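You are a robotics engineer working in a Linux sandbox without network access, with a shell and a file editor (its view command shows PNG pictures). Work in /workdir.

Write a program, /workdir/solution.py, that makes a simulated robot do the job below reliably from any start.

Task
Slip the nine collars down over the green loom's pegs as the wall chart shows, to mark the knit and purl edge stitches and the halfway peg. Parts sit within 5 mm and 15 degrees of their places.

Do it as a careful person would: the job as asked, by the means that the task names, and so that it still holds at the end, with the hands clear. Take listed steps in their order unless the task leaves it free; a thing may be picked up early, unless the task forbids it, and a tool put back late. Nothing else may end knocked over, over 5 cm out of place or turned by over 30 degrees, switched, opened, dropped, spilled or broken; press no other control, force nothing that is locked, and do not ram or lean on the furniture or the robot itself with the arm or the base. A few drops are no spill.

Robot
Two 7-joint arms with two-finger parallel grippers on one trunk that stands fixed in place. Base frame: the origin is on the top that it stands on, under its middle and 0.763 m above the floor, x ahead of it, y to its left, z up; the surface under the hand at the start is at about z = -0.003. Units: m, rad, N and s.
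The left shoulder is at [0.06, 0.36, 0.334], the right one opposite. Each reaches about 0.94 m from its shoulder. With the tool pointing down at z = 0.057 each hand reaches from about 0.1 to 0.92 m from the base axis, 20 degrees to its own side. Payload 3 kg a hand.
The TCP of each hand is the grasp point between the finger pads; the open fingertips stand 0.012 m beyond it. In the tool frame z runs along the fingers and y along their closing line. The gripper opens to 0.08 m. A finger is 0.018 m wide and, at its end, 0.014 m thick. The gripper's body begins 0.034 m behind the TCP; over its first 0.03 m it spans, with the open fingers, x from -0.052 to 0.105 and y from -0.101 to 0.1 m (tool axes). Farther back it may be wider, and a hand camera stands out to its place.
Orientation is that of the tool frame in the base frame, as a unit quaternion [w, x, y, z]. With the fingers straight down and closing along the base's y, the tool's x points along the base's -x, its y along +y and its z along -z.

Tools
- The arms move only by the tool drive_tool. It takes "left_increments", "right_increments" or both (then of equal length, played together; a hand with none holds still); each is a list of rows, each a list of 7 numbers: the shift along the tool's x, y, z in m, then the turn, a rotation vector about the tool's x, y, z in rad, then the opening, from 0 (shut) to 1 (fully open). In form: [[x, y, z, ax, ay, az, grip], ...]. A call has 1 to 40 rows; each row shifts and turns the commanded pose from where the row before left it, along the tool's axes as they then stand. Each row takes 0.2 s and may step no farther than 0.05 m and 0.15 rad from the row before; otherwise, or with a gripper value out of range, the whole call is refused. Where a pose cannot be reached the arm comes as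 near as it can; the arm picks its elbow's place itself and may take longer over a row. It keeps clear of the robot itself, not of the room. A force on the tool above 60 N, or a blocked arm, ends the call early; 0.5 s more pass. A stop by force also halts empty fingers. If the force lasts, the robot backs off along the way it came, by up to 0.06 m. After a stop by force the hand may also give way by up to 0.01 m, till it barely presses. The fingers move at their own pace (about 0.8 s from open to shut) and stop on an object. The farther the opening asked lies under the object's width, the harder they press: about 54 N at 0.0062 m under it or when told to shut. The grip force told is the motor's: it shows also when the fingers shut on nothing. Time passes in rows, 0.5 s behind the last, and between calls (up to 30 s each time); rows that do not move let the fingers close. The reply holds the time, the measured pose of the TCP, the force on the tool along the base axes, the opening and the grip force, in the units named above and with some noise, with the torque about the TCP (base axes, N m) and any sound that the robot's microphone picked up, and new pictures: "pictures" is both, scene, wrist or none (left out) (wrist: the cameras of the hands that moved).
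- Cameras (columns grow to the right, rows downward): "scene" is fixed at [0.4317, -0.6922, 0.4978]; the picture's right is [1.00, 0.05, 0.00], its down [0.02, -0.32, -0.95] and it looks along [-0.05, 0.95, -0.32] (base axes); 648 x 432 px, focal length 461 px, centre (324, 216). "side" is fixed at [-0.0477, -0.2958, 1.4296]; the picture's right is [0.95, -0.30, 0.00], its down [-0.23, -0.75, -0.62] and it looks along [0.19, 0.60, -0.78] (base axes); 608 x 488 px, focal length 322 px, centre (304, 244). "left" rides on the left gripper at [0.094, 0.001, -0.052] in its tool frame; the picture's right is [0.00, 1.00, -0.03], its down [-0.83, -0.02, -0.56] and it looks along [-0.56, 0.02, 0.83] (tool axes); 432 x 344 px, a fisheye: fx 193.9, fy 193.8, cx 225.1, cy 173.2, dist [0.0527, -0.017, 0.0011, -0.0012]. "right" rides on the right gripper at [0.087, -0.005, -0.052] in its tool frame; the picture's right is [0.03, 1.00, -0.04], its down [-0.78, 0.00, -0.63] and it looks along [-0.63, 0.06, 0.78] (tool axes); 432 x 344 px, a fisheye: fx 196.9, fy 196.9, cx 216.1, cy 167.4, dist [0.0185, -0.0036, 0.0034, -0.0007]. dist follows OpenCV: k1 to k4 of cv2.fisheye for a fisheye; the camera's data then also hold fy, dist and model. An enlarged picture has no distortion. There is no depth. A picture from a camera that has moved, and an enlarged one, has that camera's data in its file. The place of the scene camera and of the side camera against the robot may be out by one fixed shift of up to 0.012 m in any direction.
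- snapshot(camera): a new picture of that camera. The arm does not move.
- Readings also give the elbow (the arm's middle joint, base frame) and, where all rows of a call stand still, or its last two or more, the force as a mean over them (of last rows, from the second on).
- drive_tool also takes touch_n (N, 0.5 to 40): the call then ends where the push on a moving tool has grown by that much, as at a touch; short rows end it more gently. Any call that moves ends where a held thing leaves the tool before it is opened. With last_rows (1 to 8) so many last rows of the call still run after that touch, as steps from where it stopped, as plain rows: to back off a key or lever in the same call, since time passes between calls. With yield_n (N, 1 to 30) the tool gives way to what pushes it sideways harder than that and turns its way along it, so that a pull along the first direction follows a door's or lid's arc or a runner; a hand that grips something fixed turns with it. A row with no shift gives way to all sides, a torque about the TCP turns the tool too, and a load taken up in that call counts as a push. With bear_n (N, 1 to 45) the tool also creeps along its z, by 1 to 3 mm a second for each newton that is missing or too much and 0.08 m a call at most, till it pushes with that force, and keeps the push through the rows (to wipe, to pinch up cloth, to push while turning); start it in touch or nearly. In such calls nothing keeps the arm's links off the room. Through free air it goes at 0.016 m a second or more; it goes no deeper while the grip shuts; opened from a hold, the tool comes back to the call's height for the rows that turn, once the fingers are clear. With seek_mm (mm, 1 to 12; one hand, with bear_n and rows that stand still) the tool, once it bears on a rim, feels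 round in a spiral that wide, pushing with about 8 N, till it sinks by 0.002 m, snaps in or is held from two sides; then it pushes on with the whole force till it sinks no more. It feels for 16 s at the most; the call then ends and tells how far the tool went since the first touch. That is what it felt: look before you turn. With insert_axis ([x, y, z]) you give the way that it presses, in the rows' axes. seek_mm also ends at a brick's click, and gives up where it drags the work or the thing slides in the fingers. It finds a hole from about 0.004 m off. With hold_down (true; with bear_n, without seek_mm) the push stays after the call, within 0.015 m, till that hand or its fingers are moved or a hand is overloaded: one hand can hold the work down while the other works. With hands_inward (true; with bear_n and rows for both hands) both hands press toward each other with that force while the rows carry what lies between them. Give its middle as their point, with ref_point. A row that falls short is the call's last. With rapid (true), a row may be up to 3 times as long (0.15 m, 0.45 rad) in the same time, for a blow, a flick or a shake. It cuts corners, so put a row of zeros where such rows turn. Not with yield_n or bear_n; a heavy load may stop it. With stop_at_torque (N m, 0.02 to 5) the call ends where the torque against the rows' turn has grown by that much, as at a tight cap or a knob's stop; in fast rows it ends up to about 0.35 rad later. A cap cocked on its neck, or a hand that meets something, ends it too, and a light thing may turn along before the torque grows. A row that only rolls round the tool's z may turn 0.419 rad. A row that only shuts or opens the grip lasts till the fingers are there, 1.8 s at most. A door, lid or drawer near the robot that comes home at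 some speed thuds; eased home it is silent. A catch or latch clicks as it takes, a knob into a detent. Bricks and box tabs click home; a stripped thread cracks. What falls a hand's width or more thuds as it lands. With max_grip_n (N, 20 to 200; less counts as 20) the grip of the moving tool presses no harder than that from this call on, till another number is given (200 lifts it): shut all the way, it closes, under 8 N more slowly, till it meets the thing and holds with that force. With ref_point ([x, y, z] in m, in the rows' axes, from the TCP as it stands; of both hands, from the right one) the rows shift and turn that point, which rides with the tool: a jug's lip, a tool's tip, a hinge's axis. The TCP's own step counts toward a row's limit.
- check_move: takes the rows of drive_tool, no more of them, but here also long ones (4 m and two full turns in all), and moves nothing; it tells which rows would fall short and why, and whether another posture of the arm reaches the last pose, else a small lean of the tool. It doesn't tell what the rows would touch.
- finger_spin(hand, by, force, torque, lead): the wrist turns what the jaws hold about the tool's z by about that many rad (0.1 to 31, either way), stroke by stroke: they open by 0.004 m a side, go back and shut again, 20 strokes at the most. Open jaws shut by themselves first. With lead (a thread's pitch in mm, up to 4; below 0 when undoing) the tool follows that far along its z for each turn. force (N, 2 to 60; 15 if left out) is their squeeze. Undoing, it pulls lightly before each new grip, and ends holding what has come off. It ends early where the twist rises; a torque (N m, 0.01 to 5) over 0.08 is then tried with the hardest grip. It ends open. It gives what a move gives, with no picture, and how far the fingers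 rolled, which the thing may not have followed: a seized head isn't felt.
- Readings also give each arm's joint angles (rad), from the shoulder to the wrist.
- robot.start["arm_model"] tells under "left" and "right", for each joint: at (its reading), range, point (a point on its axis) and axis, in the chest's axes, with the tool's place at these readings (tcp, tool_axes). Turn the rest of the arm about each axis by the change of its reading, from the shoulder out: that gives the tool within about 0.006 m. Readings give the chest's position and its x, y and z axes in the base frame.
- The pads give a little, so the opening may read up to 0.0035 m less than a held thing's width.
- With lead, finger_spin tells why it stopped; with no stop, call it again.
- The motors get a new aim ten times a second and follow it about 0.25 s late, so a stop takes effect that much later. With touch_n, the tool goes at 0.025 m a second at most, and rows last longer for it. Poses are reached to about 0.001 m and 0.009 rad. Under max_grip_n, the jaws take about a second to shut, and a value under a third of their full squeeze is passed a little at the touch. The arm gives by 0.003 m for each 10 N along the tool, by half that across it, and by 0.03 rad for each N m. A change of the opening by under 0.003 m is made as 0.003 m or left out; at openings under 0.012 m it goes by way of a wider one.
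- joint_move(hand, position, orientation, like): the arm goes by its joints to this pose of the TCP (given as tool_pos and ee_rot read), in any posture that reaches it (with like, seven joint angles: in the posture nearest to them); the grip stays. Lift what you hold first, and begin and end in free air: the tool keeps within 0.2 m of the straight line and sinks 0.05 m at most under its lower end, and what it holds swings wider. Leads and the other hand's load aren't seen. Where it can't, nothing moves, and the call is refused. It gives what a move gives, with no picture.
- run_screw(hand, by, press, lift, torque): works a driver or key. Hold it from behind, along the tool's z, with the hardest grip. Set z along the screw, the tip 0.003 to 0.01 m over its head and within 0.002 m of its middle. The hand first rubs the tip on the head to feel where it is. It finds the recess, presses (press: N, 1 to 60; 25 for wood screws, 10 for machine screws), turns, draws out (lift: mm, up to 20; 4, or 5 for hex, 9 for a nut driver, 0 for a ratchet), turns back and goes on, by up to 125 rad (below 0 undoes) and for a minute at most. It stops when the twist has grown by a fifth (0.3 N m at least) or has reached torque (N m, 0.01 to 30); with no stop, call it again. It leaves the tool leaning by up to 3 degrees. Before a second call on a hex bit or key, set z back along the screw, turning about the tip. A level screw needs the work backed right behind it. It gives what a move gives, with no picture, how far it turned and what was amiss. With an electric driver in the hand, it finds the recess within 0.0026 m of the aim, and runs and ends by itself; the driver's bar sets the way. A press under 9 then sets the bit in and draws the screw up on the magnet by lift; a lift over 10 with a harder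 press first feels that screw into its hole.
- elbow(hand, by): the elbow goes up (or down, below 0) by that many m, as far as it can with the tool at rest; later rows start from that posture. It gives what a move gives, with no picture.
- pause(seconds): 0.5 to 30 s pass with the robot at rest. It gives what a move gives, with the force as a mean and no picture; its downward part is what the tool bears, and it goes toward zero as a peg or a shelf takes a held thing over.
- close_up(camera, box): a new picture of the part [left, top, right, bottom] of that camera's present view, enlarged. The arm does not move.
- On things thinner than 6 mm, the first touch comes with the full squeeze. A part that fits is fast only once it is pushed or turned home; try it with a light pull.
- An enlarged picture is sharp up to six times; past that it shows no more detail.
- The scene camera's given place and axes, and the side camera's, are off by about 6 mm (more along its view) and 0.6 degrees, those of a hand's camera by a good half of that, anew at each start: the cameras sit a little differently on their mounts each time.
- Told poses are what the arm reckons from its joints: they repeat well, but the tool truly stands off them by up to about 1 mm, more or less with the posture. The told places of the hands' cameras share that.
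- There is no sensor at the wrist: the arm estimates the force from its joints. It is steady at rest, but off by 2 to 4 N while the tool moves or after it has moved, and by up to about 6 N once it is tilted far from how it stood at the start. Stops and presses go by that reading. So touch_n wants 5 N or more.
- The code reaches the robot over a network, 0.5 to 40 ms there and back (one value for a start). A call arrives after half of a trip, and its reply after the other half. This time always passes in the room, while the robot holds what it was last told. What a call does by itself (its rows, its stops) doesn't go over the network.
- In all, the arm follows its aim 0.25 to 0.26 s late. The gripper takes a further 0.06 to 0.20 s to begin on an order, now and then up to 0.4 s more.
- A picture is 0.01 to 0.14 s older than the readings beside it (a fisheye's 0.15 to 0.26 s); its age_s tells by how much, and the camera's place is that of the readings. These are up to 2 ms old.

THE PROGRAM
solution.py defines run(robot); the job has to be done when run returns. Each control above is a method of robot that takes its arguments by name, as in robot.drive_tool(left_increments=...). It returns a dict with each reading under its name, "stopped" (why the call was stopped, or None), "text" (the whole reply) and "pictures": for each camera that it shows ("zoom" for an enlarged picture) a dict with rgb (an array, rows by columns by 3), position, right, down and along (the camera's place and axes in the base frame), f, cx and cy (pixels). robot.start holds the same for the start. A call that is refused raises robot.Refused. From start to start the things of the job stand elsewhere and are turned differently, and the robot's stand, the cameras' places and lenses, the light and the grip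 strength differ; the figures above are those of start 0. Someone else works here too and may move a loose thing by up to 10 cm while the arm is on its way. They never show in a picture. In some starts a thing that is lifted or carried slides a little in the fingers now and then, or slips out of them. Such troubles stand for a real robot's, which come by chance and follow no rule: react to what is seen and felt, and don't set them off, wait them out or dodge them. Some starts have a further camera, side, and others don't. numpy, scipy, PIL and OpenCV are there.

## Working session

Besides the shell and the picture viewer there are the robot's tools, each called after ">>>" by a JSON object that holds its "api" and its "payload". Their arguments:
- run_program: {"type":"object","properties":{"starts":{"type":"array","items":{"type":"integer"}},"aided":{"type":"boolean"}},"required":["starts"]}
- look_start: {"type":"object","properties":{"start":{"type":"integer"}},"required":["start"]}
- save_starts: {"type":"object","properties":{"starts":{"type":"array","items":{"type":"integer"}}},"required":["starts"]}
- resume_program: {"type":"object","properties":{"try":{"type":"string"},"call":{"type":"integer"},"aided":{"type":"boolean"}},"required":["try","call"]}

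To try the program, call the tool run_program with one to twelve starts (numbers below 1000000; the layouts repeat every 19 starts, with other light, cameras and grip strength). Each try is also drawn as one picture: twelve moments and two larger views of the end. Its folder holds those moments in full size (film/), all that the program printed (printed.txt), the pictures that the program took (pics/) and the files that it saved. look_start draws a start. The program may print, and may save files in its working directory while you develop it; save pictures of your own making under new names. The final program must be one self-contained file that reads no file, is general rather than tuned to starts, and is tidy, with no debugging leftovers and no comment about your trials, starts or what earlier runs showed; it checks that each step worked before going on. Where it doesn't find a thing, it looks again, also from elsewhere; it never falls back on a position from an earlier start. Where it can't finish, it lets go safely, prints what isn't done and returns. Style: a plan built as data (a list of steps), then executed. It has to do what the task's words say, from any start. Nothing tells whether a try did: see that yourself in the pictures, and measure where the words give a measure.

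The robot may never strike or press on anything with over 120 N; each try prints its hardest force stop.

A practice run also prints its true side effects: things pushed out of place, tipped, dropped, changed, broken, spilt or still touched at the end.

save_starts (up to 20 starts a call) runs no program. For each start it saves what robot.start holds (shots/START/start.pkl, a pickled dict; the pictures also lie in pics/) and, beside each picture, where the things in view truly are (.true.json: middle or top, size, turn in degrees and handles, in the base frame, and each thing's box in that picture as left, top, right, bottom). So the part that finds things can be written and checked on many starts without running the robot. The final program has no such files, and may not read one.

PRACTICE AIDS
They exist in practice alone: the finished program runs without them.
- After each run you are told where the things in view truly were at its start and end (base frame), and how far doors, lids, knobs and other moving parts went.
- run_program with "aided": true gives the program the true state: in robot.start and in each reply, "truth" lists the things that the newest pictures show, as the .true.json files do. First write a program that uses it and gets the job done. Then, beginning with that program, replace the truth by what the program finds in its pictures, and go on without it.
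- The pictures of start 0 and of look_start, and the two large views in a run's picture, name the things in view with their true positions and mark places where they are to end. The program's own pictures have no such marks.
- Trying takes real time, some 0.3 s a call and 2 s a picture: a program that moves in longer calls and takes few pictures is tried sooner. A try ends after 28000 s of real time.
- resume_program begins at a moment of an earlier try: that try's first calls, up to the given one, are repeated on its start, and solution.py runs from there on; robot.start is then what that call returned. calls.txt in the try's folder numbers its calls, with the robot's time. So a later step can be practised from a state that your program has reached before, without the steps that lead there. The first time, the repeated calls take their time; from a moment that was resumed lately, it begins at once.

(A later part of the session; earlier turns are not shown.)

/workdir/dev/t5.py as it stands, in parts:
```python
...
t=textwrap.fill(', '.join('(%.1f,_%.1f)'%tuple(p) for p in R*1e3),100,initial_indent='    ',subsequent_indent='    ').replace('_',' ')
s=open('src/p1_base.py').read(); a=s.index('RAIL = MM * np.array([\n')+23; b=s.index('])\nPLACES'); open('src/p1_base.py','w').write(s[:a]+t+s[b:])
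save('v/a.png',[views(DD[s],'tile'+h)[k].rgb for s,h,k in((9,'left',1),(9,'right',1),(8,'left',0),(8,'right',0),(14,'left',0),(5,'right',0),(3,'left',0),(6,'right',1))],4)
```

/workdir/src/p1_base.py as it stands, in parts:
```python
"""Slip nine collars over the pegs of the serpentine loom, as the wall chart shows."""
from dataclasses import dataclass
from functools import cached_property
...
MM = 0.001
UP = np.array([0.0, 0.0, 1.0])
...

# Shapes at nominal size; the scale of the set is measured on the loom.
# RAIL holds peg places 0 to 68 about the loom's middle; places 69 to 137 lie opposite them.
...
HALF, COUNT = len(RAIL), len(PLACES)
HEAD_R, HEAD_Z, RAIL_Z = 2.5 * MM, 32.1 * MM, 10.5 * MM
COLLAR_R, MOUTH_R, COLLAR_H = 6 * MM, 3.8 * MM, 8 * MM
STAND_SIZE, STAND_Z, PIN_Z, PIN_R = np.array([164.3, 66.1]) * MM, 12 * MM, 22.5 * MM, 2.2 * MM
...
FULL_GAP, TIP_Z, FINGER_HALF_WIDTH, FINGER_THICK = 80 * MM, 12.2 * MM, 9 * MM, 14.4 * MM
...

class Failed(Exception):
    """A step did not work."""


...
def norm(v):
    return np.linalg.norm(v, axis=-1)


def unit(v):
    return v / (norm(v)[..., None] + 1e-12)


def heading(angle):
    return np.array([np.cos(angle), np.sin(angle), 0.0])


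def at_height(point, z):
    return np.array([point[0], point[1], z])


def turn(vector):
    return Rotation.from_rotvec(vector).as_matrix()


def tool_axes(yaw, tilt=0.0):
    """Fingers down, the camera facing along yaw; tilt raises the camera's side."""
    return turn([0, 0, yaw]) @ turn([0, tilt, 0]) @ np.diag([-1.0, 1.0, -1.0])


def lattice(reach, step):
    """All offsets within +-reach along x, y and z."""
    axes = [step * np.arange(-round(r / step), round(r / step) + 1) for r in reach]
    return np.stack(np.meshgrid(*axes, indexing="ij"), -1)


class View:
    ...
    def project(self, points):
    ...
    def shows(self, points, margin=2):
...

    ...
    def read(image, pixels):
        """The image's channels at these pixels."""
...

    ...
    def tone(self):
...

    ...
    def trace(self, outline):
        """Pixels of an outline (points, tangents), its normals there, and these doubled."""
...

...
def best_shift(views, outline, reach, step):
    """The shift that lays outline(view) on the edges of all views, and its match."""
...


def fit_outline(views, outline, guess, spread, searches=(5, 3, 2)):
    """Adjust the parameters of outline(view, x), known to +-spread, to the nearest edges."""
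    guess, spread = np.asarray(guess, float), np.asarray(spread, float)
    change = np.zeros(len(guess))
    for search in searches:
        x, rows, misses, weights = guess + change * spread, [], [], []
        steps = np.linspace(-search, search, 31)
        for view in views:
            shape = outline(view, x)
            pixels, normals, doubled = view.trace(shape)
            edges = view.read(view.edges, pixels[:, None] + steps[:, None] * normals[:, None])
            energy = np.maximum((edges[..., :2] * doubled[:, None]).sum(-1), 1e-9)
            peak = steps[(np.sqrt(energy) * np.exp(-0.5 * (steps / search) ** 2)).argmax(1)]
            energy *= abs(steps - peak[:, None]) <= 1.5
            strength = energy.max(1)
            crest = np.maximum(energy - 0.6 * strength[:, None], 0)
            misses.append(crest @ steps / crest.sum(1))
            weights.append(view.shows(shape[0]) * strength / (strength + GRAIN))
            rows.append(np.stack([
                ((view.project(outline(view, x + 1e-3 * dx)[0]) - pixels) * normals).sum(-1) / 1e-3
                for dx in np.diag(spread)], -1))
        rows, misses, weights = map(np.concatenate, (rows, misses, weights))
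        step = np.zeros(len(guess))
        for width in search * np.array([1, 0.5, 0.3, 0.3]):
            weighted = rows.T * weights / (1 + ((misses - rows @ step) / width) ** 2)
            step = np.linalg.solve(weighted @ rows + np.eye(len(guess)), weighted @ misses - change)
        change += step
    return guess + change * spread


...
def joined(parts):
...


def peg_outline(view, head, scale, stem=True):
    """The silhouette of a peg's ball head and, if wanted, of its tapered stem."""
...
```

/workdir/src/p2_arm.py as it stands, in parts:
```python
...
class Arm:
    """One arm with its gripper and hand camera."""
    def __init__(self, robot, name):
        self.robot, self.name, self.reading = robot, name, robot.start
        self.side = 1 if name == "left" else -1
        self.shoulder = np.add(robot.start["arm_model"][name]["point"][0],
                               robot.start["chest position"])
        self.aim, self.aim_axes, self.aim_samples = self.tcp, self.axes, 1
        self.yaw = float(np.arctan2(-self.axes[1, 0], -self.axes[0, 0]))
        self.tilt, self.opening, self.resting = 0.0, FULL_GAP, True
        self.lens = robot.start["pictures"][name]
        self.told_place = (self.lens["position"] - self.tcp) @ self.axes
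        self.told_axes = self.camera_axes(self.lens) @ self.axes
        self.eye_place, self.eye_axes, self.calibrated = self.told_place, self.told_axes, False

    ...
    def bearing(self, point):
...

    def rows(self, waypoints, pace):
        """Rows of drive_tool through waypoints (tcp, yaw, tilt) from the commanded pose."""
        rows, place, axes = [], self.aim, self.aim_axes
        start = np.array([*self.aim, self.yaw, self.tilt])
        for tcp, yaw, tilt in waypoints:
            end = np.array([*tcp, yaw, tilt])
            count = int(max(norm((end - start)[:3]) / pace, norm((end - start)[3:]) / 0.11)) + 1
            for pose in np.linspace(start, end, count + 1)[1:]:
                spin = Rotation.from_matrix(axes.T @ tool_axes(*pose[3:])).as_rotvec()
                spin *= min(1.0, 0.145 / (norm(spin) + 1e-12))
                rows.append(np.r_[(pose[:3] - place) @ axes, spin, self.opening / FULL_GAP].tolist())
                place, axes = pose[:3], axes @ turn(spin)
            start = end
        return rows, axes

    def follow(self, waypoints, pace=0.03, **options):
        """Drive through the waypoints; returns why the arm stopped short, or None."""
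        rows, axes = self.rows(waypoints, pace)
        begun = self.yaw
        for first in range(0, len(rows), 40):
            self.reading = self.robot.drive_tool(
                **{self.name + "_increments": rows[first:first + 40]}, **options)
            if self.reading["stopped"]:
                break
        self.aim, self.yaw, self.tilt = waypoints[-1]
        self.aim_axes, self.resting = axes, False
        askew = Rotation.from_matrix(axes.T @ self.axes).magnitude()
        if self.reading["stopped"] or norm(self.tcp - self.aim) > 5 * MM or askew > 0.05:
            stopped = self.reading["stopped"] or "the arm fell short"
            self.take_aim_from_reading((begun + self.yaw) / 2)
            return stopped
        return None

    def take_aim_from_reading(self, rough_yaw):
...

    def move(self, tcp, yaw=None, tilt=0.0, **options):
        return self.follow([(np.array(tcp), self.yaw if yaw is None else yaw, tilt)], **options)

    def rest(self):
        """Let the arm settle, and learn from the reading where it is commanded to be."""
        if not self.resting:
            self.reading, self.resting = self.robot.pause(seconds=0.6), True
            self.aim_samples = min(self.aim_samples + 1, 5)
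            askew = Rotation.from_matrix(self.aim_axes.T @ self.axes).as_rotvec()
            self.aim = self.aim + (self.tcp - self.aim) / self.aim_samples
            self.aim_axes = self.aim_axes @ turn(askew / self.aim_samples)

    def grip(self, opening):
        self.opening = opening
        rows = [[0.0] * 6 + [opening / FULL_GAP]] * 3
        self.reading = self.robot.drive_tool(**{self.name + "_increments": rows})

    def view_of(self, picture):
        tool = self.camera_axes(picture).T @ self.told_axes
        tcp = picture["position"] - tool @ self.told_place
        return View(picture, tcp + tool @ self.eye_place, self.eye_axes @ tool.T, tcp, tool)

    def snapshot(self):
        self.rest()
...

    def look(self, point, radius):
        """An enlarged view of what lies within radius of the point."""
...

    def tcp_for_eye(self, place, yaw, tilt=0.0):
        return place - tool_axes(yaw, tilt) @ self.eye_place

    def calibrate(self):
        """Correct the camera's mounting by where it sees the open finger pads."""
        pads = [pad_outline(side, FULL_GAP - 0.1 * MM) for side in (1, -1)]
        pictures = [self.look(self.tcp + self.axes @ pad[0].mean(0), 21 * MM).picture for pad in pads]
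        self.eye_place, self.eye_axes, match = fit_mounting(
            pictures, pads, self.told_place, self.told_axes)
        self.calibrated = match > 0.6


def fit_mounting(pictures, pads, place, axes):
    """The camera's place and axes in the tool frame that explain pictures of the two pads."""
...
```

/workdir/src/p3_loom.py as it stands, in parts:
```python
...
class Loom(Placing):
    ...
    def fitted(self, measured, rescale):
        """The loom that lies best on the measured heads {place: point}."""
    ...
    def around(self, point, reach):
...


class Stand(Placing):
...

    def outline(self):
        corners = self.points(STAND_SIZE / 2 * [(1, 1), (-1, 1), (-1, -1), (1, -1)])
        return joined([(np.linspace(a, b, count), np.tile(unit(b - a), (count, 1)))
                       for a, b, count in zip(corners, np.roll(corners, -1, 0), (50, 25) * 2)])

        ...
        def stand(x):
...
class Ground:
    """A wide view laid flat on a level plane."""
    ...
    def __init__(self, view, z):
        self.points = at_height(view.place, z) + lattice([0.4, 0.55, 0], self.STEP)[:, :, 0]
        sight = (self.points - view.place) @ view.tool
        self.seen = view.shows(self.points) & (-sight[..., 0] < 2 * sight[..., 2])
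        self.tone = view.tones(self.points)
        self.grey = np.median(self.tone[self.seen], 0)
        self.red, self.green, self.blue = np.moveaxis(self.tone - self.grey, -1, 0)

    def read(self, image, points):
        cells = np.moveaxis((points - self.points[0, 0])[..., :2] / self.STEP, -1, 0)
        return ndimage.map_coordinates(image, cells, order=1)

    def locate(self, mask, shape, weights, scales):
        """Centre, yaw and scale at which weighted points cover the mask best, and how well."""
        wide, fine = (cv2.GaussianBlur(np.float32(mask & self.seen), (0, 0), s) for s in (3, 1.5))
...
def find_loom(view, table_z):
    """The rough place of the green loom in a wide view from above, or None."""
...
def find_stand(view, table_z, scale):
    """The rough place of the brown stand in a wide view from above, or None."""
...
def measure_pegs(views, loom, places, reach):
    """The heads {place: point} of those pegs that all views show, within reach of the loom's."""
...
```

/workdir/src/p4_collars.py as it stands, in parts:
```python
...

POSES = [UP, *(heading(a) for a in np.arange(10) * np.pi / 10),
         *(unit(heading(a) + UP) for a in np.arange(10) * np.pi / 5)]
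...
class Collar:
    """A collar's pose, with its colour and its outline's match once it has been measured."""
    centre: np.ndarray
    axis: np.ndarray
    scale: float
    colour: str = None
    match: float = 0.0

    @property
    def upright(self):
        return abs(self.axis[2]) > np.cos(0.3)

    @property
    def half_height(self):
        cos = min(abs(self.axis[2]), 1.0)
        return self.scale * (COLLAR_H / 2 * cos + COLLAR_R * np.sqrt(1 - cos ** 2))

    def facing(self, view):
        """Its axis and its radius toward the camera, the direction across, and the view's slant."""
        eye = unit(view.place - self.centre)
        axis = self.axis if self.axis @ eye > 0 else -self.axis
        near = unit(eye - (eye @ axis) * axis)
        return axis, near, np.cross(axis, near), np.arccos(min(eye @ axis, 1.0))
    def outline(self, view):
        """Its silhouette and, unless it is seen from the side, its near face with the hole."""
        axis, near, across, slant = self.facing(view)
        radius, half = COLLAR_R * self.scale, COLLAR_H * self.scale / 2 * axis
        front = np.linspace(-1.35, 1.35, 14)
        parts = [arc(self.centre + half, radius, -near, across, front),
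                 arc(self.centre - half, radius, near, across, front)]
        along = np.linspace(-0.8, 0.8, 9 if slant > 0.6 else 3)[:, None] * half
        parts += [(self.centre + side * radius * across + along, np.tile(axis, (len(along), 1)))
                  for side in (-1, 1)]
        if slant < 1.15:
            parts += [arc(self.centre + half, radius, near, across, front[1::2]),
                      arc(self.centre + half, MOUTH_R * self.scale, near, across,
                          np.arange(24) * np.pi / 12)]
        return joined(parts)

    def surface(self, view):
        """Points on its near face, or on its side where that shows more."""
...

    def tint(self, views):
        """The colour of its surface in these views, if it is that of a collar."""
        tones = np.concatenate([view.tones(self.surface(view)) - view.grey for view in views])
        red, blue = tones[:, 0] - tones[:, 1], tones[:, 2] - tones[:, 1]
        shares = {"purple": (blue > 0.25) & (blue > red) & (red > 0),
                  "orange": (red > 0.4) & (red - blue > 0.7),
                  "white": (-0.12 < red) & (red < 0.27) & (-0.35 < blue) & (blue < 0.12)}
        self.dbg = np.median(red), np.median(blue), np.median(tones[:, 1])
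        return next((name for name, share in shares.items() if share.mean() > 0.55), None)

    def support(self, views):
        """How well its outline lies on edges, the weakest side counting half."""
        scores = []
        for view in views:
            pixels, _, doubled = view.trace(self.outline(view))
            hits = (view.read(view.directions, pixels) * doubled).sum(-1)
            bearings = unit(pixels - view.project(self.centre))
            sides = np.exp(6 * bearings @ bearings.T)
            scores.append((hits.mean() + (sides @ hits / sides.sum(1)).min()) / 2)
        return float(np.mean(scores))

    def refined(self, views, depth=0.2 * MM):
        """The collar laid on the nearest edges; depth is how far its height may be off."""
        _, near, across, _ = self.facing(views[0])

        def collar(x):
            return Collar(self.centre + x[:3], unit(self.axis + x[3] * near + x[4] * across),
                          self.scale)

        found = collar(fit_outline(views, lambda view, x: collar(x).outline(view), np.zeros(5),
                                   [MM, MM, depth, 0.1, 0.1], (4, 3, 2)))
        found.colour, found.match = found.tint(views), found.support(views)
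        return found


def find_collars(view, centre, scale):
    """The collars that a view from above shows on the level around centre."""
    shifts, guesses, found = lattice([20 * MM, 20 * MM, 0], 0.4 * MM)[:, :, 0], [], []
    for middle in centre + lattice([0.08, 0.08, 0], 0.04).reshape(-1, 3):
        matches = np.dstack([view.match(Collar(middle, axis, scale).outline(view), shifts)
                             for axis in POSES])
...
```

View /workdir/v/a.png

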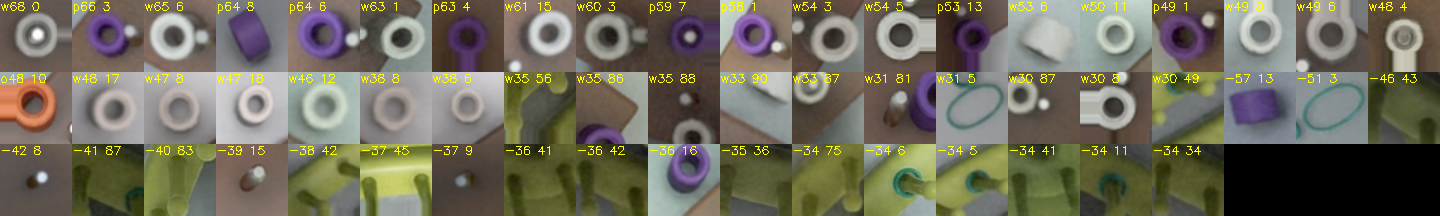

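```bash
cd /workdir; python3 - <<'E'
s=open('src/p1_base.py').read()
s=s.replace("from dataclasses import dataclass","from dataclasses import dataclass, replace")
s=s.replace('''def fit_outline(''','''def drift(view, outline, reach):
    """The shift across the line of sight that lays an outline on the edges, and its match."""
    shifts = lattice([*reach, 0], 0.1 * MM).reshape(-1, 3) @ view.axes
    match = view.match(outline, shifts)
    return shifts[match.argmax()], float(match.max())


def fit_outline(''')
s=s.replace('''# Shapes at nominal''','''# The wall chart: which peg gets which mark, counted from the arrow, and the marks' colours.
CHART = {1: "knit", 2: "purl", 3: "knit", 4: "purl",
         134: "knit", 135: "purl", 136: "knit", 137: "purl", 69: "halfway"}
COLOURS = {"knit": "purple", "purl": "white", "halfway": "orange"}

# Shapes at nominal''')
s=s.replace('''

class Failed''','''
# The collars are soft: they are gripped by position, so that their holes stay open.
SQUEEZE, PLAY, TIP_LIFT = 1.5 * MM, 4 * MM, 1.5 * MM
RIGHTING_TILT = 0.84  # turns a collar that lay on its side far enough to fall on its face


class Failed''')
open('src/p1_base.py','w').write(s)

s=open('src/p2_arm.py').read()
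s=s.replace('''    def rows(self''','''    def yaws(self, point, count):
        """The yaws that the wrist can take over this point."""
        return self.bearing(point) - 0.8 * self.side + np.linspace(-2.3, 2.3, count)

    def strain(self, point):
        """How far the point lies outside the ring in which the arm works at ease."""
        return max(abs(norm((point - self.shoulder)[:2]) - 0.54) - 0.2, 0.0)

    def allows(self, tcp, yaw, margin=0.0):
        """Whether the upright hand can be there, clear of the mast and both arms' bases."""
        corners = tcp + np.array([(0, 0.1, 0), (0, -0.1, 0), (0.11, 0, 0)]) @ tool_axes(yaw).T
        columns = np.array([np.zeros(2), self.shoulder[:2], self.shoulder[:2] * [1, -1]])
        room = norm(corners[:, None, :2] - columns) - [0.09, 0.125, 0.125]
        return self.strain(tcp) < 0.045 and room.min() > margin

    def vantage(self, point, beyond, swing=0.0, margin=0.0):
        """An allowed place for the TCP about so far beyond the point, and its yaw."""
        wanted = self.bearing(point) + swing
        options = [(norm(shift) + 0.01 * abs(yaw - wanted), point + shift + beyond * heading(yaw), yaw)
                   for shift in lattice([0.1, 0.1, 0], 0.025).reshape(-1, 3)
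                   for yaw in self.yaws(point, 24)]
        for _, tcp, yaw in sorted(options, key=lambda option: option[0]):
            if self.allows(tcp, yaw, margin):
                return tcp, yaw
        raise Failed("a place to look at is out of reach")

    def can_take(self, tcp, yaw, tilt):
        spin = Rotation.from_matrix(self.aim_axes.T @ tool_axes(yaw, tilt)).as_rotvec()
        row = np.r_[(tcp - self.aim) @ self.aim_axes, spin, self.opening / FULL_GAP].tolist()
        return "would fall short" not in self.robot.check_move(**{self.key: [row]})["text"]

    def rows(self''')
s=s.replace('''        self.side = 1 if name == "left" else -1
''','''        self.side, self.key = 1 if name == "left" else -1, name + "_increments"
''')
s=s.replace('''            self.reading = self.robot.drive_tool(
                **{self.name + "_increments": rows[first:first + 40]}, **options)''','''            self.reading = self.robot.drive_tool(**{self.key: rows[first:first + 40]}, **options)''')
i=s.index("    def move(self"); j=s.index("    def rest(self")
s=s[:i]+'''    def go(self, waypoints, pace=0.03):
        stopped = self.follow(waypoints, pace)
        if stopped:
            raise Failed(stopped)

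    def rise(self, z):
        if self.aim[2] < z - 2 * MM:
            self.go([(at_height(self.aim, z), self.yaw, self.tilt)], 0.012)

    def travel(self, tcp, yaw, tilt=0.0):
        """Go through free air to a pose, turning the hand only well in front of the robot."""
        route = [(np.array(tcp), yaw, tilt)]
        if abs(yaw - self.yaw) > 0.3 or norm(tcp - self.aim) > 0.1:
            route[:0] = [(np.maximum(place, [0.25, -1, -1]), *angles)
                         for place, *angles in [(self.aim, self.yaw, self.tilt), route[0]]
                         if place[0] < 0.25]
        self.go(route)

    def lower(self, tcp):
        """Feel down to a place from right above it; returns how far above it the tool stopped."""
        self.follow([(at_height(tcp, self.aim[2]), self.yaw, self.tilt), (tcp, self.yaw, self.tilt)],
                    touch_n=8)
        self.rest()
        return self.tcp[2] - tcp[2]

'''+s[j:]
i=s.index("    def grip(self"); j=s.index("    def view_of(")
s=s[:i]+'''    def grip(self, opening):
        self.opening = opening
        self.reading = self.robot.drive_tool(**{self.key: [[0.0] * 6 + [opening / FULL_GAP]] * 3})
        if self.reading["stopped"]:
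            self.take_aim_from_reading(self.yaw)

'''+s[j:]
i=s.index("    def tcp_for_eye("); j=s.index("    def calibrate(")
s=s[:i]+'''    def look_down(self, point, swing):
        """A view of about a hand's length around the point, from right above it."""
        tcp, yaw = self.vantage(point + 0.125 * UP, 0.074, swing)
        self.travel(tcp, yaw, 0.3)
        return self.look(point, 0.105)

    def look_twice(self, point, radius, swing):
        """Two close views of the point from places side by side."""
        tcp, yaw = self.vantage(point + 0.065 * UP, 0.04, swing, 0.028)
        views = []
        places = [tcp + side * 0.028 * heading(yaw + np.pi / 2) for side in (-1, 1)]
        for place in sorted(places, key=lambda place: norm(place - self.aim)):
            self.travel(place, yaw)
            views.append(self.look(point, radius))
        return views

'''+s[j:]
s=s.replace('''        self.eye_place, self.eye_axes, match = fit_mounting(
            pictures, pads, self.told_place, self.told_axes)
        self.calibrated = match > 0.6
''','''        place, axes, match = fit_mounting(pictures, pads, self.told_place, self.told_axes)
        if match < 0.6:
            raise Failed(f"the {self.name} camera does not make out its fingers")
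        self.eye_place, self.eye_axes, self.calibrated = place, axes, True
''')
open('src/p2_arm.py','w').write(s)

s=open('src/p3_loom.py').read()
s=s.replace('''        self.tone = view.tones(self.points)
        self.grey = np.median(self.tone[self.seen], 0)
        self.red, self.green, self.blue = np.moveaxis(self.tone - self.grey, -1, 0)
''','''        tone = view.tones(self.points)
        self.red, self.green, self.blue = np.moveaxis(tone - np.median(tone[self.seen], 0), -1, 0)

    @cached_property
    def room(self):
        """Per cell: how far the bare table top extends around it."""
        tint = cv2.blur(np.hypot(self.red - self.green, self.blue - self.green), (3, 3))
        bare = (tint < 0.25) & (ndimage.gaussian_gradient_magnitude(self.green, 1) < 0.05)
        return ndimage.distance_transform_edt(bare & self.seen) * self.STEP
''')
s=s.replace('''    def outline(self):
        corners''','''    @property
    def top(self):
        grid = np.meshgrid(np.linspace(-0.5, 0.5, 56), np.linspace(-0.5, 0.5, 23))
        return self.points(STAND_SIZE * np.stack(grid, -1).reshape(-1, 2))

    def outline(self):
        corners''')
open('src/p3_loom.py','w').write(s)

s=open('src/p4_collars.py').read()
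i=s.index("    def tint(self")
s=s[:i]+'''    def tint(self, views):
        """The colour of its surface in these views, if it is that of a collar."""
        tones = np.concatenate([view.tones(self.surface(view)) for view in views])
        red, blue = tones[:, 0] - tones[:, 1], tones[:, 2] - tones[:, 1]
        shares = {"purple": (blue > 0.25) & (blue > red) & (red > 0),
                  "orange": (red > 0.35) & (red - blue > 0.7),
                  "white": (abs(red) < 0.22) & (-0.4 < blue) & (blue < 0.18)}
        return next((name for name, share in shares.items() if share.mean() > 0.5), None)

    def support(self, view):
        """How well its outline lies on edges; its weakest side, or its hole, counts half."""
        pixels, _, doubled = view.trace(self.outline(view))
        hits = (view.read(view.directions, pixels) * doubled).sum(-1)
        bearings = unit(pixels - view.project(self.centre))
        sides = np.exp(6 * bearings @ bearings.T)
        weakest = (sides @ hits / sides.sum(1)).min()
        if self.facing(view)[3] < SIDE_ON:
            weakest = min(weakest, hits[-len(CIRCLE):].mean())
        return (hits.mean() + weakest) / 2

    def refined(self, views):
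        """The collar laid on the nearest edges; its height changes only if several views tell it."""
        _, near, across, _ = self.facing(views[0])

        def collar(x):
            return Collar(self.centre + x[:3], unit(self.axis + x[3] * near + x[4] * across),
                          self.scale)

        rise, searches = (MM, (6, 4, 2)) if len(views) > 1 else (0.1 * MM, (4, 3, 2))
        found = collar(fit_outline(views, lambda view, x: collar(x).outline(view), np.zeros(5),
                                   [MM, MM, rise, 0.1, 0.1], searches))
        return replace(found, colour=found.tint(views),
                       match=float(np.mean([found.support(view) for view in views])))


def likeliest(views, guesses):
    """The collar that fits the views best, from one rough guess for each of POSES."""
    others = sorted(guesses[1:], key=lambda guess: -guess.match)[:2]
    upright, *others = (guess.refined(views) for guess in [guesses[0], *others])
    other = max(others, key=lambda collar: collar.match)
    return other if other.match > upright.match + 0.1 else upright


def find_collars(view, centre, scale):
    """The collars that a view from above shows on the level around centre."""
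    shifts, peaks, found = lattice([20 * MM, 20 * MM, 0], 0.4 * MM)[:, :, 0], [], []
    for middle in centre + lattice([0.08, 0.08, 0], 0.04).reshape(-1, 3):
        match = np.max([view.match(Collar(middle, axis, scale).outline(view), shifts)
                        for axis in POSES], 0) * view.shows(middle + shifts, 12)
        best = (match > 0.45) & (match == ndimage.maximum_filter(match, 15))
        peaks += zip(match[best], middle + shifts[best])
    for _, place in sorted(peaks, key=lambda peak: -peak[0])[:40]:
        if all(norm(place - other.centre) > 7 * MM for other in found):
            collar = measure_collar([view], place, [2.5 * MM, 2.5 * MM, 0], scale)
            if collar:
                found.append(collar)
    return found


def measure_collar(views, place, reach, scale):
    """The collar that the views show within reach of the place, or None."""
    guesses = []
    for axis in POSES:
        shift, match = best_shift(views, Collar(place, axis, scale).outline, reach, 0.5 * MM)
        guesses.append(Collar(place + shift, axis, scale, match=match))
    collar = likeliest(views, guesses)
    return collar if collar.colour and collar.match > 0.33 else None


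def measure_hold(view, held, gap):
    """How far a collar held upright has shifted and leans in the fingers, and the match."""
    centre, closing, found = view.tcp + view.tool @ held.centre, view.tool[:, 1], []
    flattening = 1 - min((gap + 0.5 * MM) / (2 * COLLAR_R * held.scale), 1)
    for lean in np.linspace(-0.6, 0.6, 17):
        axis = view.tool @ [np.sin(lean), 0, np.cos(lean)]
        points, tangents = Collar(centre, axis, held.scale).outline(view)
        aside = (points - centre) @ closing
        points -= flattening * aside[:, None] * closing
        free = abs(aside) < 0.85 * COLLAR_R * held.scale
        shift, match = drift(view, (points[free], tangents[free]), [0.6 * MM, 5 * MM])
        found.append((shift, lean, match))
    return max(found, key=lambda fit: fit[2])
'''
s=s.replace("np.arange(24) * np.pi / 12","CIRCLE").replace("if slant < 1.15","if slant < SIDE_ON")
s=s.replace('''near, across,
                          CIRCLE)]''','''near, across, CIRCLE)]''').replace('''near, across,
                       CIRCLE)[0]''','''near, across, CIRCLE)[0]''')
s=s.replace('''POSES = [UP''','''CIRCLE = np.arange(24) * np.pi / 12
SIDE_ON = 1.15  # from this slant on, a collar's hole no longer shows
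POSES = [UP''')
open('src/p4_collars.py','w').write(s)
E
cat > src/p5_grasp.py <<'E'


# ---------------------------------------------------------------- room for the fingers

@dataclass
class Grasp:
    """A pose of the upright tool around a collar of this width."""
    tcp: np.ndarray
    yaw: float
    width: float
    merit: float


def posts(tops, radius):
    """Obstacles as upright posts: rows of x, y, the top's z and the radius."""
    return np.c_[np.reshape(tops, (-1, 3)), np.full(len(tops), radius)]


def clearance(obstacles, tcp, yaw, width):
    """The least room between the obstacles and the fingers as they close on a width."""
    x, y, z = ((obstacles[:, :3] - tcp) @ tool_axes(yaw)).T
    inner = (width - SQUEEZE) / 2
    outer = (width + PLAY) / 2 + FINGER_THICK + 0.5 * np.maximum(-z - 5 * MM, 0)
    beyond = np.stack([abs(x) - FINGER_HALF_WIDTH, np.maximum(inner - abs(y), abs(y) - outer)], -1)
    distance = norm(np.maximum(beyond, 0)) + np.minimum(beyond.max(-1), 0)
    return np.min(distance - obstacles[:, 3], initial=4 * MM)


def plan_grasp(arm, collar, obstacles, offsets, wanted_yaw, avoided_yaws=()):
    """The roomiest grasp with the collar at one of these offsets along the tool's x, or None.

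    Earlier offsets are preferred. A collar that is not upright is gripped across its axis or,
    failing that, by its faces.
    """
    foot = collar.centre[2] - collar.half_height
    z = max(foot + TIP_LIFT, collar.centre[2] - 2.5 * MM) + TIP_Z
    distance = norm(obstacles[:, :2] - collar.centre[:2])
    obstacles = obstacles[(3.5 * MM < distance) & (distance < 0.05) & (obstacles[:, 2] > foot + 4 * MM)]
    ways = [(yaw, 2 * COLLAR_R, 0.0) for yaw in arm.yaws(collar.centre, 93)]
    if not collar.upright:
        along = np.arctan2(collar.axis[1], collar.axis[0])
        turns = [(along + i * np.pi / 2, *((COLLAR_H, 4.5 * MM) if i % 2 else (2 * COLLAR_R, 0.0)))
                 for i in range(-6, 7, 1 if abs(collar.axis[2]) < 0.3 else 2)]
        ways = [way for way in turns if ways[0][0] <= way[0] <= ways[-1][0]]
    grasps = []
    for yaw, width, cost in ways:
        cost += 0.15 * MM * abs(yaw - wanted_yaw)
        cost += 2 * MM * sum(abs(np.sin(yaw - avoided)) < 0.25 for avoided in avoided_yaws)
        for offset in offsets:
            tcp = at_height(collar.centre + offset * heading(yaw), z)
            if arm.allows(tcp, yaw):
                room = clearance(obstacles, tcp, yaw, width * collar.scale)
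                grasps.append(Grasp(tcp, yaw, width * collar.scale,
                                    room - cost - 0.4 * abs(offset - offsets[0])))
    return max(grasps, key=lambda grasp: grasp.merit, default=None)
E
cat > src/p6_job.py <<'E'


# ---------------------------------------------------------------- the job

OVERVIEWS = np.array([(0.39, 0.1, 0.28), (0.36, 0.0, 0.33), (0.43, 0.17, 0.33)])
SWINGS = (0.0, 0.6, -0.6, 1.1, -1.1)


class Job:
    """What is known of the table, and the actions on it."""

    def __init__(self, robot):
        self.arms = [Arm(robot, name) for name in ("left", "right")]
        self.arm = None
        self.loom = self.stand = self.ground = None
        self.surveyed = False
        self.ends = {}      # end of the loom (place 0 or HALF) -> the loom as last measured there
        self.seated = {}    # peg of the chart -> the collar seen down on it
        self.loose = []     # collars seen elsewhere
        self.stations = []  # places not yet searched for collars
        self.held = None    # the collar between the fingers, in the tool frame
        self.last_held_at = None
        self.misses = []    # (place, yaw) of grasps that did not work
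        self.setbacks = 0

    @property
    def swing(self):
        """After each setback, things are looked at from another side."""
        return SWINGS[self.setbacks % len(SWINGS)]

    @property
    def overview(self):
        return OVERVIEWS[self.setbacks % len(OVERVIEWS)], 0.0, 0.5

    @property
    def travel_z(self):
        """The TCP's height at which a held collar clears the pegs."""
        return self.loom.centre[2] + 26 * MM if self.loom else 0.1

    def is_marked(self, peg):
        return peg in self.seated and self.seated[peg].colour == COLOURS[CHART[peg]]

    def obstacles(self, collar):
        """All that may be in the fingers' way, but for this collar."""
        heads, scale = self.loom.heads, self.loom.scale
        rail = np.r_[heads, (heads + np.roll(heads, 1, 0)) / 2] + (RAIL_Z - HEAD_Z) * scale * UP
        parts = [posts(heads[1:] + HEAD_R * UP, HEAD_R * scale), posts(rail, 8 * MM * scale)]
        if self.stand:
            parts += [posts(self.stand.pins, PIN_R * scale), posts(self.stand.top, 0.0)]
        parts += [posts([other.centre + 12 * MM * UP], (1 if other.upright else 1.2) * COLLAR_R * scale)
                  for other in [*self.loose, *self.seated.values()] if other is not collar]
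        return np.concatenate(parts)

    # ------------------------------------------------------------ choosing an arm

    def park(self, arm):
        arm.rise(0.15)
        arm.travel(np.array([0.38, 0.48 * arm.side, 0.33]), 0.0)

    def arm_for(self, point, *later):
        """The arm that best reaches the point and, if it can, the later ones too."""
        return min(self.arms, key=lambda arm: (
            arm.strain(point) > 0.04,
            sum(map(arm.strain, [point, *later])) + 0.02 * (arm is not self.arm)))

    def use(self, arm):
        """Work with this arm from now on, with the other out of the way."""
        if arm is not self.arm:
            self.park(self.arms[arm is self.arms[0]])
            self.arm, self.ends = arm, {}
            arm.travel(*self.overview)
        if not arm.calibrated:
            arm.travel(*self.overview)
            arm.calibrate()

    # ------------------------------------------------------------ looking

    def survey(self):
        """Find the loom, the stand and the collars on and around the stand."""
        self.use(self.arm or min(self.arms, key=lambda arm: norm(arm.tcp - OVERVIEWS[0])))
        self.arm.travel(*self.overview)
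        view = self.arm.snapshot()
        rough = find_loom(view, self.loom.table_z if self.loom else 0.0)
        if not rough:
            raise Failed("the loom is not in sight")
        self.use(self.arm_for(rough.heads[HALF], rough.heads[0]))
        self.measure_loom(rough)
        self.ground = Ground(view, self.loom.table_z)
        self.stand = find_stand(view, self.loom.table_z, self.loom.scale)
        if not self.stand and self.setbacks < len(OVERVIEWS):
            raise Failed("the stand is not in sight")
        base = self.stand or self.loom
        middle = at_height(base.centre, self.loom.table_z + 10 * MM)
        grid = lattice([0.3, 0.3, 0], 0.15).reshape(-1, 3) + [0.075, 0, 0]
        self.stations = [place for place in middle + grid[norm(grid).argsort()] @ turn([0, 0, -base.yaw])
                         if 0 < place[0] < 0.56 and abs(place[1]) < 0.45]
        self.loose = []
        views = [self.search(self.stations.pop(0)) for _ in range(2)]
        self.stand = self.stand and self.stand.refined(views)
        if self.last_held_at is not None:
            self.search(at_height(self.last_held_at, middle[2]))
        self.surveyed = True

    def view_end(self, loom, end, reach, swing):
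        """Views of one end of the loom, and the peg heads measured in them."""
        places = [(end + i) % COUNT for i in range(-6, 6)]
        views = self.arm.look_twice(loom.heads[places].mean(0) - 12 * MM * UP, 0.06, swing)
        heads = measure_pegs(views, loom, places, reach)
        if len(heads) < 8:
            raise Failed("the loom's pegs are not where they were expected")
        return views, heads

    def measure_loom(self, rough):
        """Measure both ends of the loom and tell them apart by the missing peg at the arrow."""
        (views, heads), (far_views, far_heads) = (
            self.view_end(rough, end, [8 * MM, 8 * MM, 16 * MM], self.swing) for end in (0, HALF))
        if (0 in heads) == (HALF in far_heads):
            raise Failed("it is unclear which end of the loom bears the arrow")
        self.loom, self.ends = rough.fitted(heads | far_heads, rescale=True), {}
        first = HALF if 0 in heads else 0
        self.loom.yaw += np.pi * first / HALF
        for end, end_views, measured in ((first, views, heads), (HALF - first, far_views, far_heads)):
            self.note_end(end, end_views, {(i + first) % COUNT: head for i, head in measured.items()})

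    def note_end(self, end, views, heads):
        """Keep where this end's pegs are and which of those in the chart bear a collar."""
        loom = self.ends[end] = self.loom.fitted(heads, rescale=False)
        for peg in (peg for peg in CHART if end_of(peg) == end):
            seat = loom.seat(peg)
            collar = measure_collar(views, seat + MM * UP, [2 * MM, 2 * MM, 3.5 * MM], loom.scale)
            self.seated.pop(peg, None)
            if collar and norm((collar.centre - seat)[:2]) < 3 * MM and norm(collar.centre - seat) < 6 * MM:
                self.seated[peg] = collar

    def inspect(self, end, expected=()):
        """Look at one end of the loom, from further sides too until the expected pegs show marked."""
        for swing in SWINGS[:3]:
            self.note_end(end, *self.view_end(
                self.ends.get(end, self.loom), end, [6 * MM, 6 * MM, 3 * MM], self.swing + swing))
            if all(map(self.is_marked, expected)):
                return
        raise Failed(f"no collar shows on peg {[p for p in expected if not self.is_marked(p)]}")

    def search(self, place):
        """Add the collars around a place to the loose ones; returns the view."""
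        view = self.arm.look_down(place, self.swing)
        for collar in find_collars(view, place, self.loom.scale):
            known = [*self.loose, *(self.seated[peg] for peg in CHART if self.is_marked(peg))]
            twins = [other for other in known if other.colour == collar.colour
                     and norm((other.centre - collar.centre)[:2]) < 8 * MM]
            if not twins:
                self.loose.append(collar)
            elif twins[0] in self.loose and twins[0].match < collar.match:
                self.loose[self.loose.index(twins[0])] = collar
        return view

    def look_closely(self, guess):
        """Replace a loose collar by what two close views show of it; returns that, or None."""
        views = self.arm.look_twice(guess.centre, 0.036, self.swing)
        collar = measure_collar(views, guess.centre, [7 * MM, 7 * MM, 11 * MM], guess.scale)
        self.loose = [other for other in self.loose if other is not guess] + [collar] * bool(collar)
        return collar

    def choose(self, colour, peg):
        """Find and measure a loose collar of this colour, with the arm for it in use."""
        head = self.loom.heads[peg]

        def rank(collar):
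            arm = self.arm_for(collar.centre, head)
            grasp = self.grasp_for(arm, collar)
            merit = grasp.merit if grasp else -1.0
            in_the_way = bool(self.loom.around(collar.centre, 15 * MM))
            return merit > -MM, collar.match > 0.45, in_the_way, arm is self.arm, collar.upright, merit

        passed = []
        while True:
            choices = [c for c in self.loose if c.colour == colour and c not in passed]
            if choices:
                guess = max(choices, key=rank)
                self.use(self.arm_for(guess.centre, head))
                collar = self.look_closely(guess)
                if collar and collar.colour == colour and self.grasp_for(self.arm, collar):
                    return collar
                passed.append(collar)
            elif self.stations:
                place = self.stations.pop(0)
                if self.arm.strain(place) > 0.1:
                    self.use(self.arm_for(place))
                self.search(place)
            else:
                raise Failed(f"no loose {colour} collar is in sight and in reach")

    def hold_in(self, view):
        """Where the held collar's lower mouth is in the tool frame; fails unless it is upright."""
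        shift, lean, match = measure_hold(view, self.held, self.arm.gap)
        if match < 0.3:
            raise Failed("the collar does not show between the fingers")
        if norm(shift) > 1.6 * MM or abs(lean) > 0.25:
            raise Failed("the collar has moved between the fingers")
        return self.held.centre + shift @ view.tool + COLLAR_H * self.held.scale / 2 * unit(
            np.array([lean, 0, 1]))

    # ------------------------------------------------------------ handling

    def grasp_for(self, arm, collar):
        offsets = MM * np.array([0, -2.5, 2.5, -4.5, 4.5] if collar.upright else [-2.5, 0, -4.5, 4.5])
        avoided = [yaw for place, yaw in self.misses if norm((place - collar.centre)[:2]) < 6 * MM]
        return plan_grasp(arm, collar, self.obstacles(collar), offsets, arm.bearing(collar.centre), avoided)

    def pick(self, collar):
        """Grip a collar lightly and lift it clear."""
        arm, grasp = self.arm, self.grasp_for(self.arm, collar)
        if not grasp:
            raise Failed("the collar is out of reach")
        self.misses.append((collar.centre, grasp.yaw))
        arm.opening = grasp.width + PLAY
        arm.travel(at_height(grasp.tcp, self.travel_z), grasp.yaw)
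        if arm.lower(grasp.tcp) > 3 * MM:
            raise Failed("the fingers met something beside the collar")
        arm.grip(grasp.width - SQUEEZE)
        self.held = replace(collar, centre=(collar.centre - arm.tcp) @ arm.axes * [1, 0, 1],
                            axis=collar.axis @ arm.axes)
        self.loose = [other for other in self.loose if other is not collar]
        arm.rise(self.travel_z)
        if collar.upright:
            self.hold_in(arm.look(arm.tcp + arm.axes @ self.held.centre, 0.03))
        self.misses.pop()

    def release(self):
        self.arm.grip(self.arm.opening + SQUEEZE + PLAY)
        self.held, self.last_held_at = None, self.arm.tcp
        self.arm.rise(self.travel_z)

    def slip_on(self, peg):
        """Carry the held collar to a peg, slip it well down over the head and let go."""
        arm, loom = self.arm, self.ends[end_of(peg)]
        head = loom.heads[peg]
        grasp = plan_grasp(arm, Collar(head - 10 * MM * UP, UP, loom.scale),
                           posts(loom.heads[1:], HEAD_R * loom.scale), self.held.centre[:1], arm.yaw)
        if not grasp:
            raise Failed(f"peg {peg} is out of reach")
        arm.travel(at_height(grasp.tcp, self.travel_z), grasp.yaw)
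        view = arm.look(head + 4 * MM * UP, 0.036)
        mouth = self.hold_in(view)
        in_view = [i for i in loom.around(head, 0.036)
                   if i and (loom.heads[i] - head) @ heading(grasp.yaw) < 5 * MM]
        shift, match = drift(view, joined([peg_outline(view, loom.heads[i], loom.scale)
                                           for i in in_view]), [3 * MM, 3 * MM])
        if match < 0.3 or norm(shift) > 2.5 * MM:
            raise Failed("the loom is not where it was")
        head += shift + drift(view, peg_outline(view, head + shift, loom.scale), [0.6 * MM] * 2)[0]
        arm.lower(head - 5 * MM * UP - view.tool @ mouth)
        if arm.lower(head - 14 * MM * UP - view.tool @ mouth) > 11 * MM:
            raise Failed(f"the collar does not go over peg {peg}")
        self.release()

    def free_spot(self, tilt):
        """A pose in which the held collar is just over bare table, with room for the hand."""
        arm, ground, options = self.arm, self.ground, []
        spots = at_height(arm.aim, self.loom.table_z) + lattice([0.3, 0.3, 0], 0.015).reshape(-1, 3)
        things = KDTree(self.obstacles(None)[:, :2])

        def room(points):
            return np.minimum(ground.read(ground.room, points), things.query(points[:, :2])[0] - 6 * MM)

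        for yaw in arm.bearing(arm.aim) + np.linspace(-1.5, 1.5, 11):
            merit = np.minimum(room(spots), 0.04) - 0.05 * norm(spots - arm.aim)
            if tilt:
                merit += np.minimum(room(spots + 0.078 * heading(yaw)), 0.03)
            options += zip(merit - MM * abs(yaw - arm.yaw), spots, [yaw] * len(spots))
        for _, spot, yaw in sorted(options, key=lambda option: -option[0])[:2000]:
            axes, ahead = tool_axes(yaw, tilt), heading(yaw)
            if abs(yaw - arm.bearing(spot)) > 1.5 or spot[0] > self.loom.centre[0] or not all(
                    arm.allows(spot + length * np.sin(tilt) * ahead, yaw) for length in (0, 0.1, 0.22)):
                continue
            if not tilt and any(other.strain(spot) for other in self.arms):
                continue
            low_points = np.array([(-FINGER_HALF_WIDTH, 0, TIP_Z), (-0.054, 0, -0.039)]) @ axes[2]
            collar = replace(self.held, centre=axes @ self.held.centre, axis=axes @ self.held.axis)
            z = spot[2] + MM - min(collar.centre[2] - collar.half_height, *low_points)
            if tilt and self.loom.around(spot + 0.06 * ahead, 0.12):
                z = max(z, self.loom.centre[2] + 6 * MM - axes[2] @ (-0.018, 0, -0.037))
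            tcp = at_height(spot - collar.centre, z)
            if not tilt or arm.can_take(tcp, yaw, tilt):
                return tcp, yaw
        raise Failed("there is no free spot on the table")

    def set_down(self, tilt=0.0):
        """Put the held collar on a free spot of the table."""
        tcp, yaw = self.free_spot(tilt)
        self.arm.travel(at_height(tcp, self.travel_z), yaw, tilt)
        self.arm.lower(tcp)
        self.release()

    def lay_ready(self):
        """Put the held collar down, on its face if it can be turned, and find it there again."""
        lying = abs(self.held.axis @ tool_axes(0, RIGHTING_TILT)[2]) > abs(self.held.axis[2]) + 0.2
        self.set_down(RIGHTING_TILT if lying else 0.0)
        self.search(at_height(self.last_held_at, self.loom.table_z + 5 * MM))

    # ------------------------------------------------------------ the steps of the plan

    def mark(self, peg, colour):
        """Get a collar of this colour down on the peg."""
        for _ in range(5):
            if self.is_marked(peg):
                return
            if peg in self.seated:
                self.pick(self.seated.pop(peg))
                self.lay_ready()
            collar = self.choose(colour, peg)
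            ready = collar.upright and self.arm.strain(self.loom.heads[peg]) < 0.04
            if ready and end_of(peg) not in self.ends:
                self.inspect(end_of(peg))
                continue
            self.pick(collar)
            if ready:
                self.slip_on(peg)
                self.inspect(end_of(peg), [peg, *filter(self.is_marked, CHART)])
                return
            self.lay_ready()
        raise Failed(f"no {colour} collar came to stand upright within reach")

    def check(self, pegs):
        """See once more that these pegs, all at one end, bear their collars."""
        self.inspect(end_of(pegs[0]), pegs)

    def recover(self):
        """After a setback: get clear, put down what may be held, and trust nothing seen before."""
        self.setbacks, self.surveyed = self.setbacks + 1, False
        if self.arm:
            where = self.arm.tcp
            self.arm.rise(self.travel_z)
            if self.held:
                self.set_down()
                self.search_also = where

    def withdraw(self):
        self.arm.rise(self.travel_z)
        self.arm.travel(*self.arm.vantage(self.loom.centre + 0.15 * UP, 0.07), 0.0)


def end_of(peg):
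    return HALF if abs(peg - HALF) < HALF / 2 else 0
E
```

```text
(no output)
```

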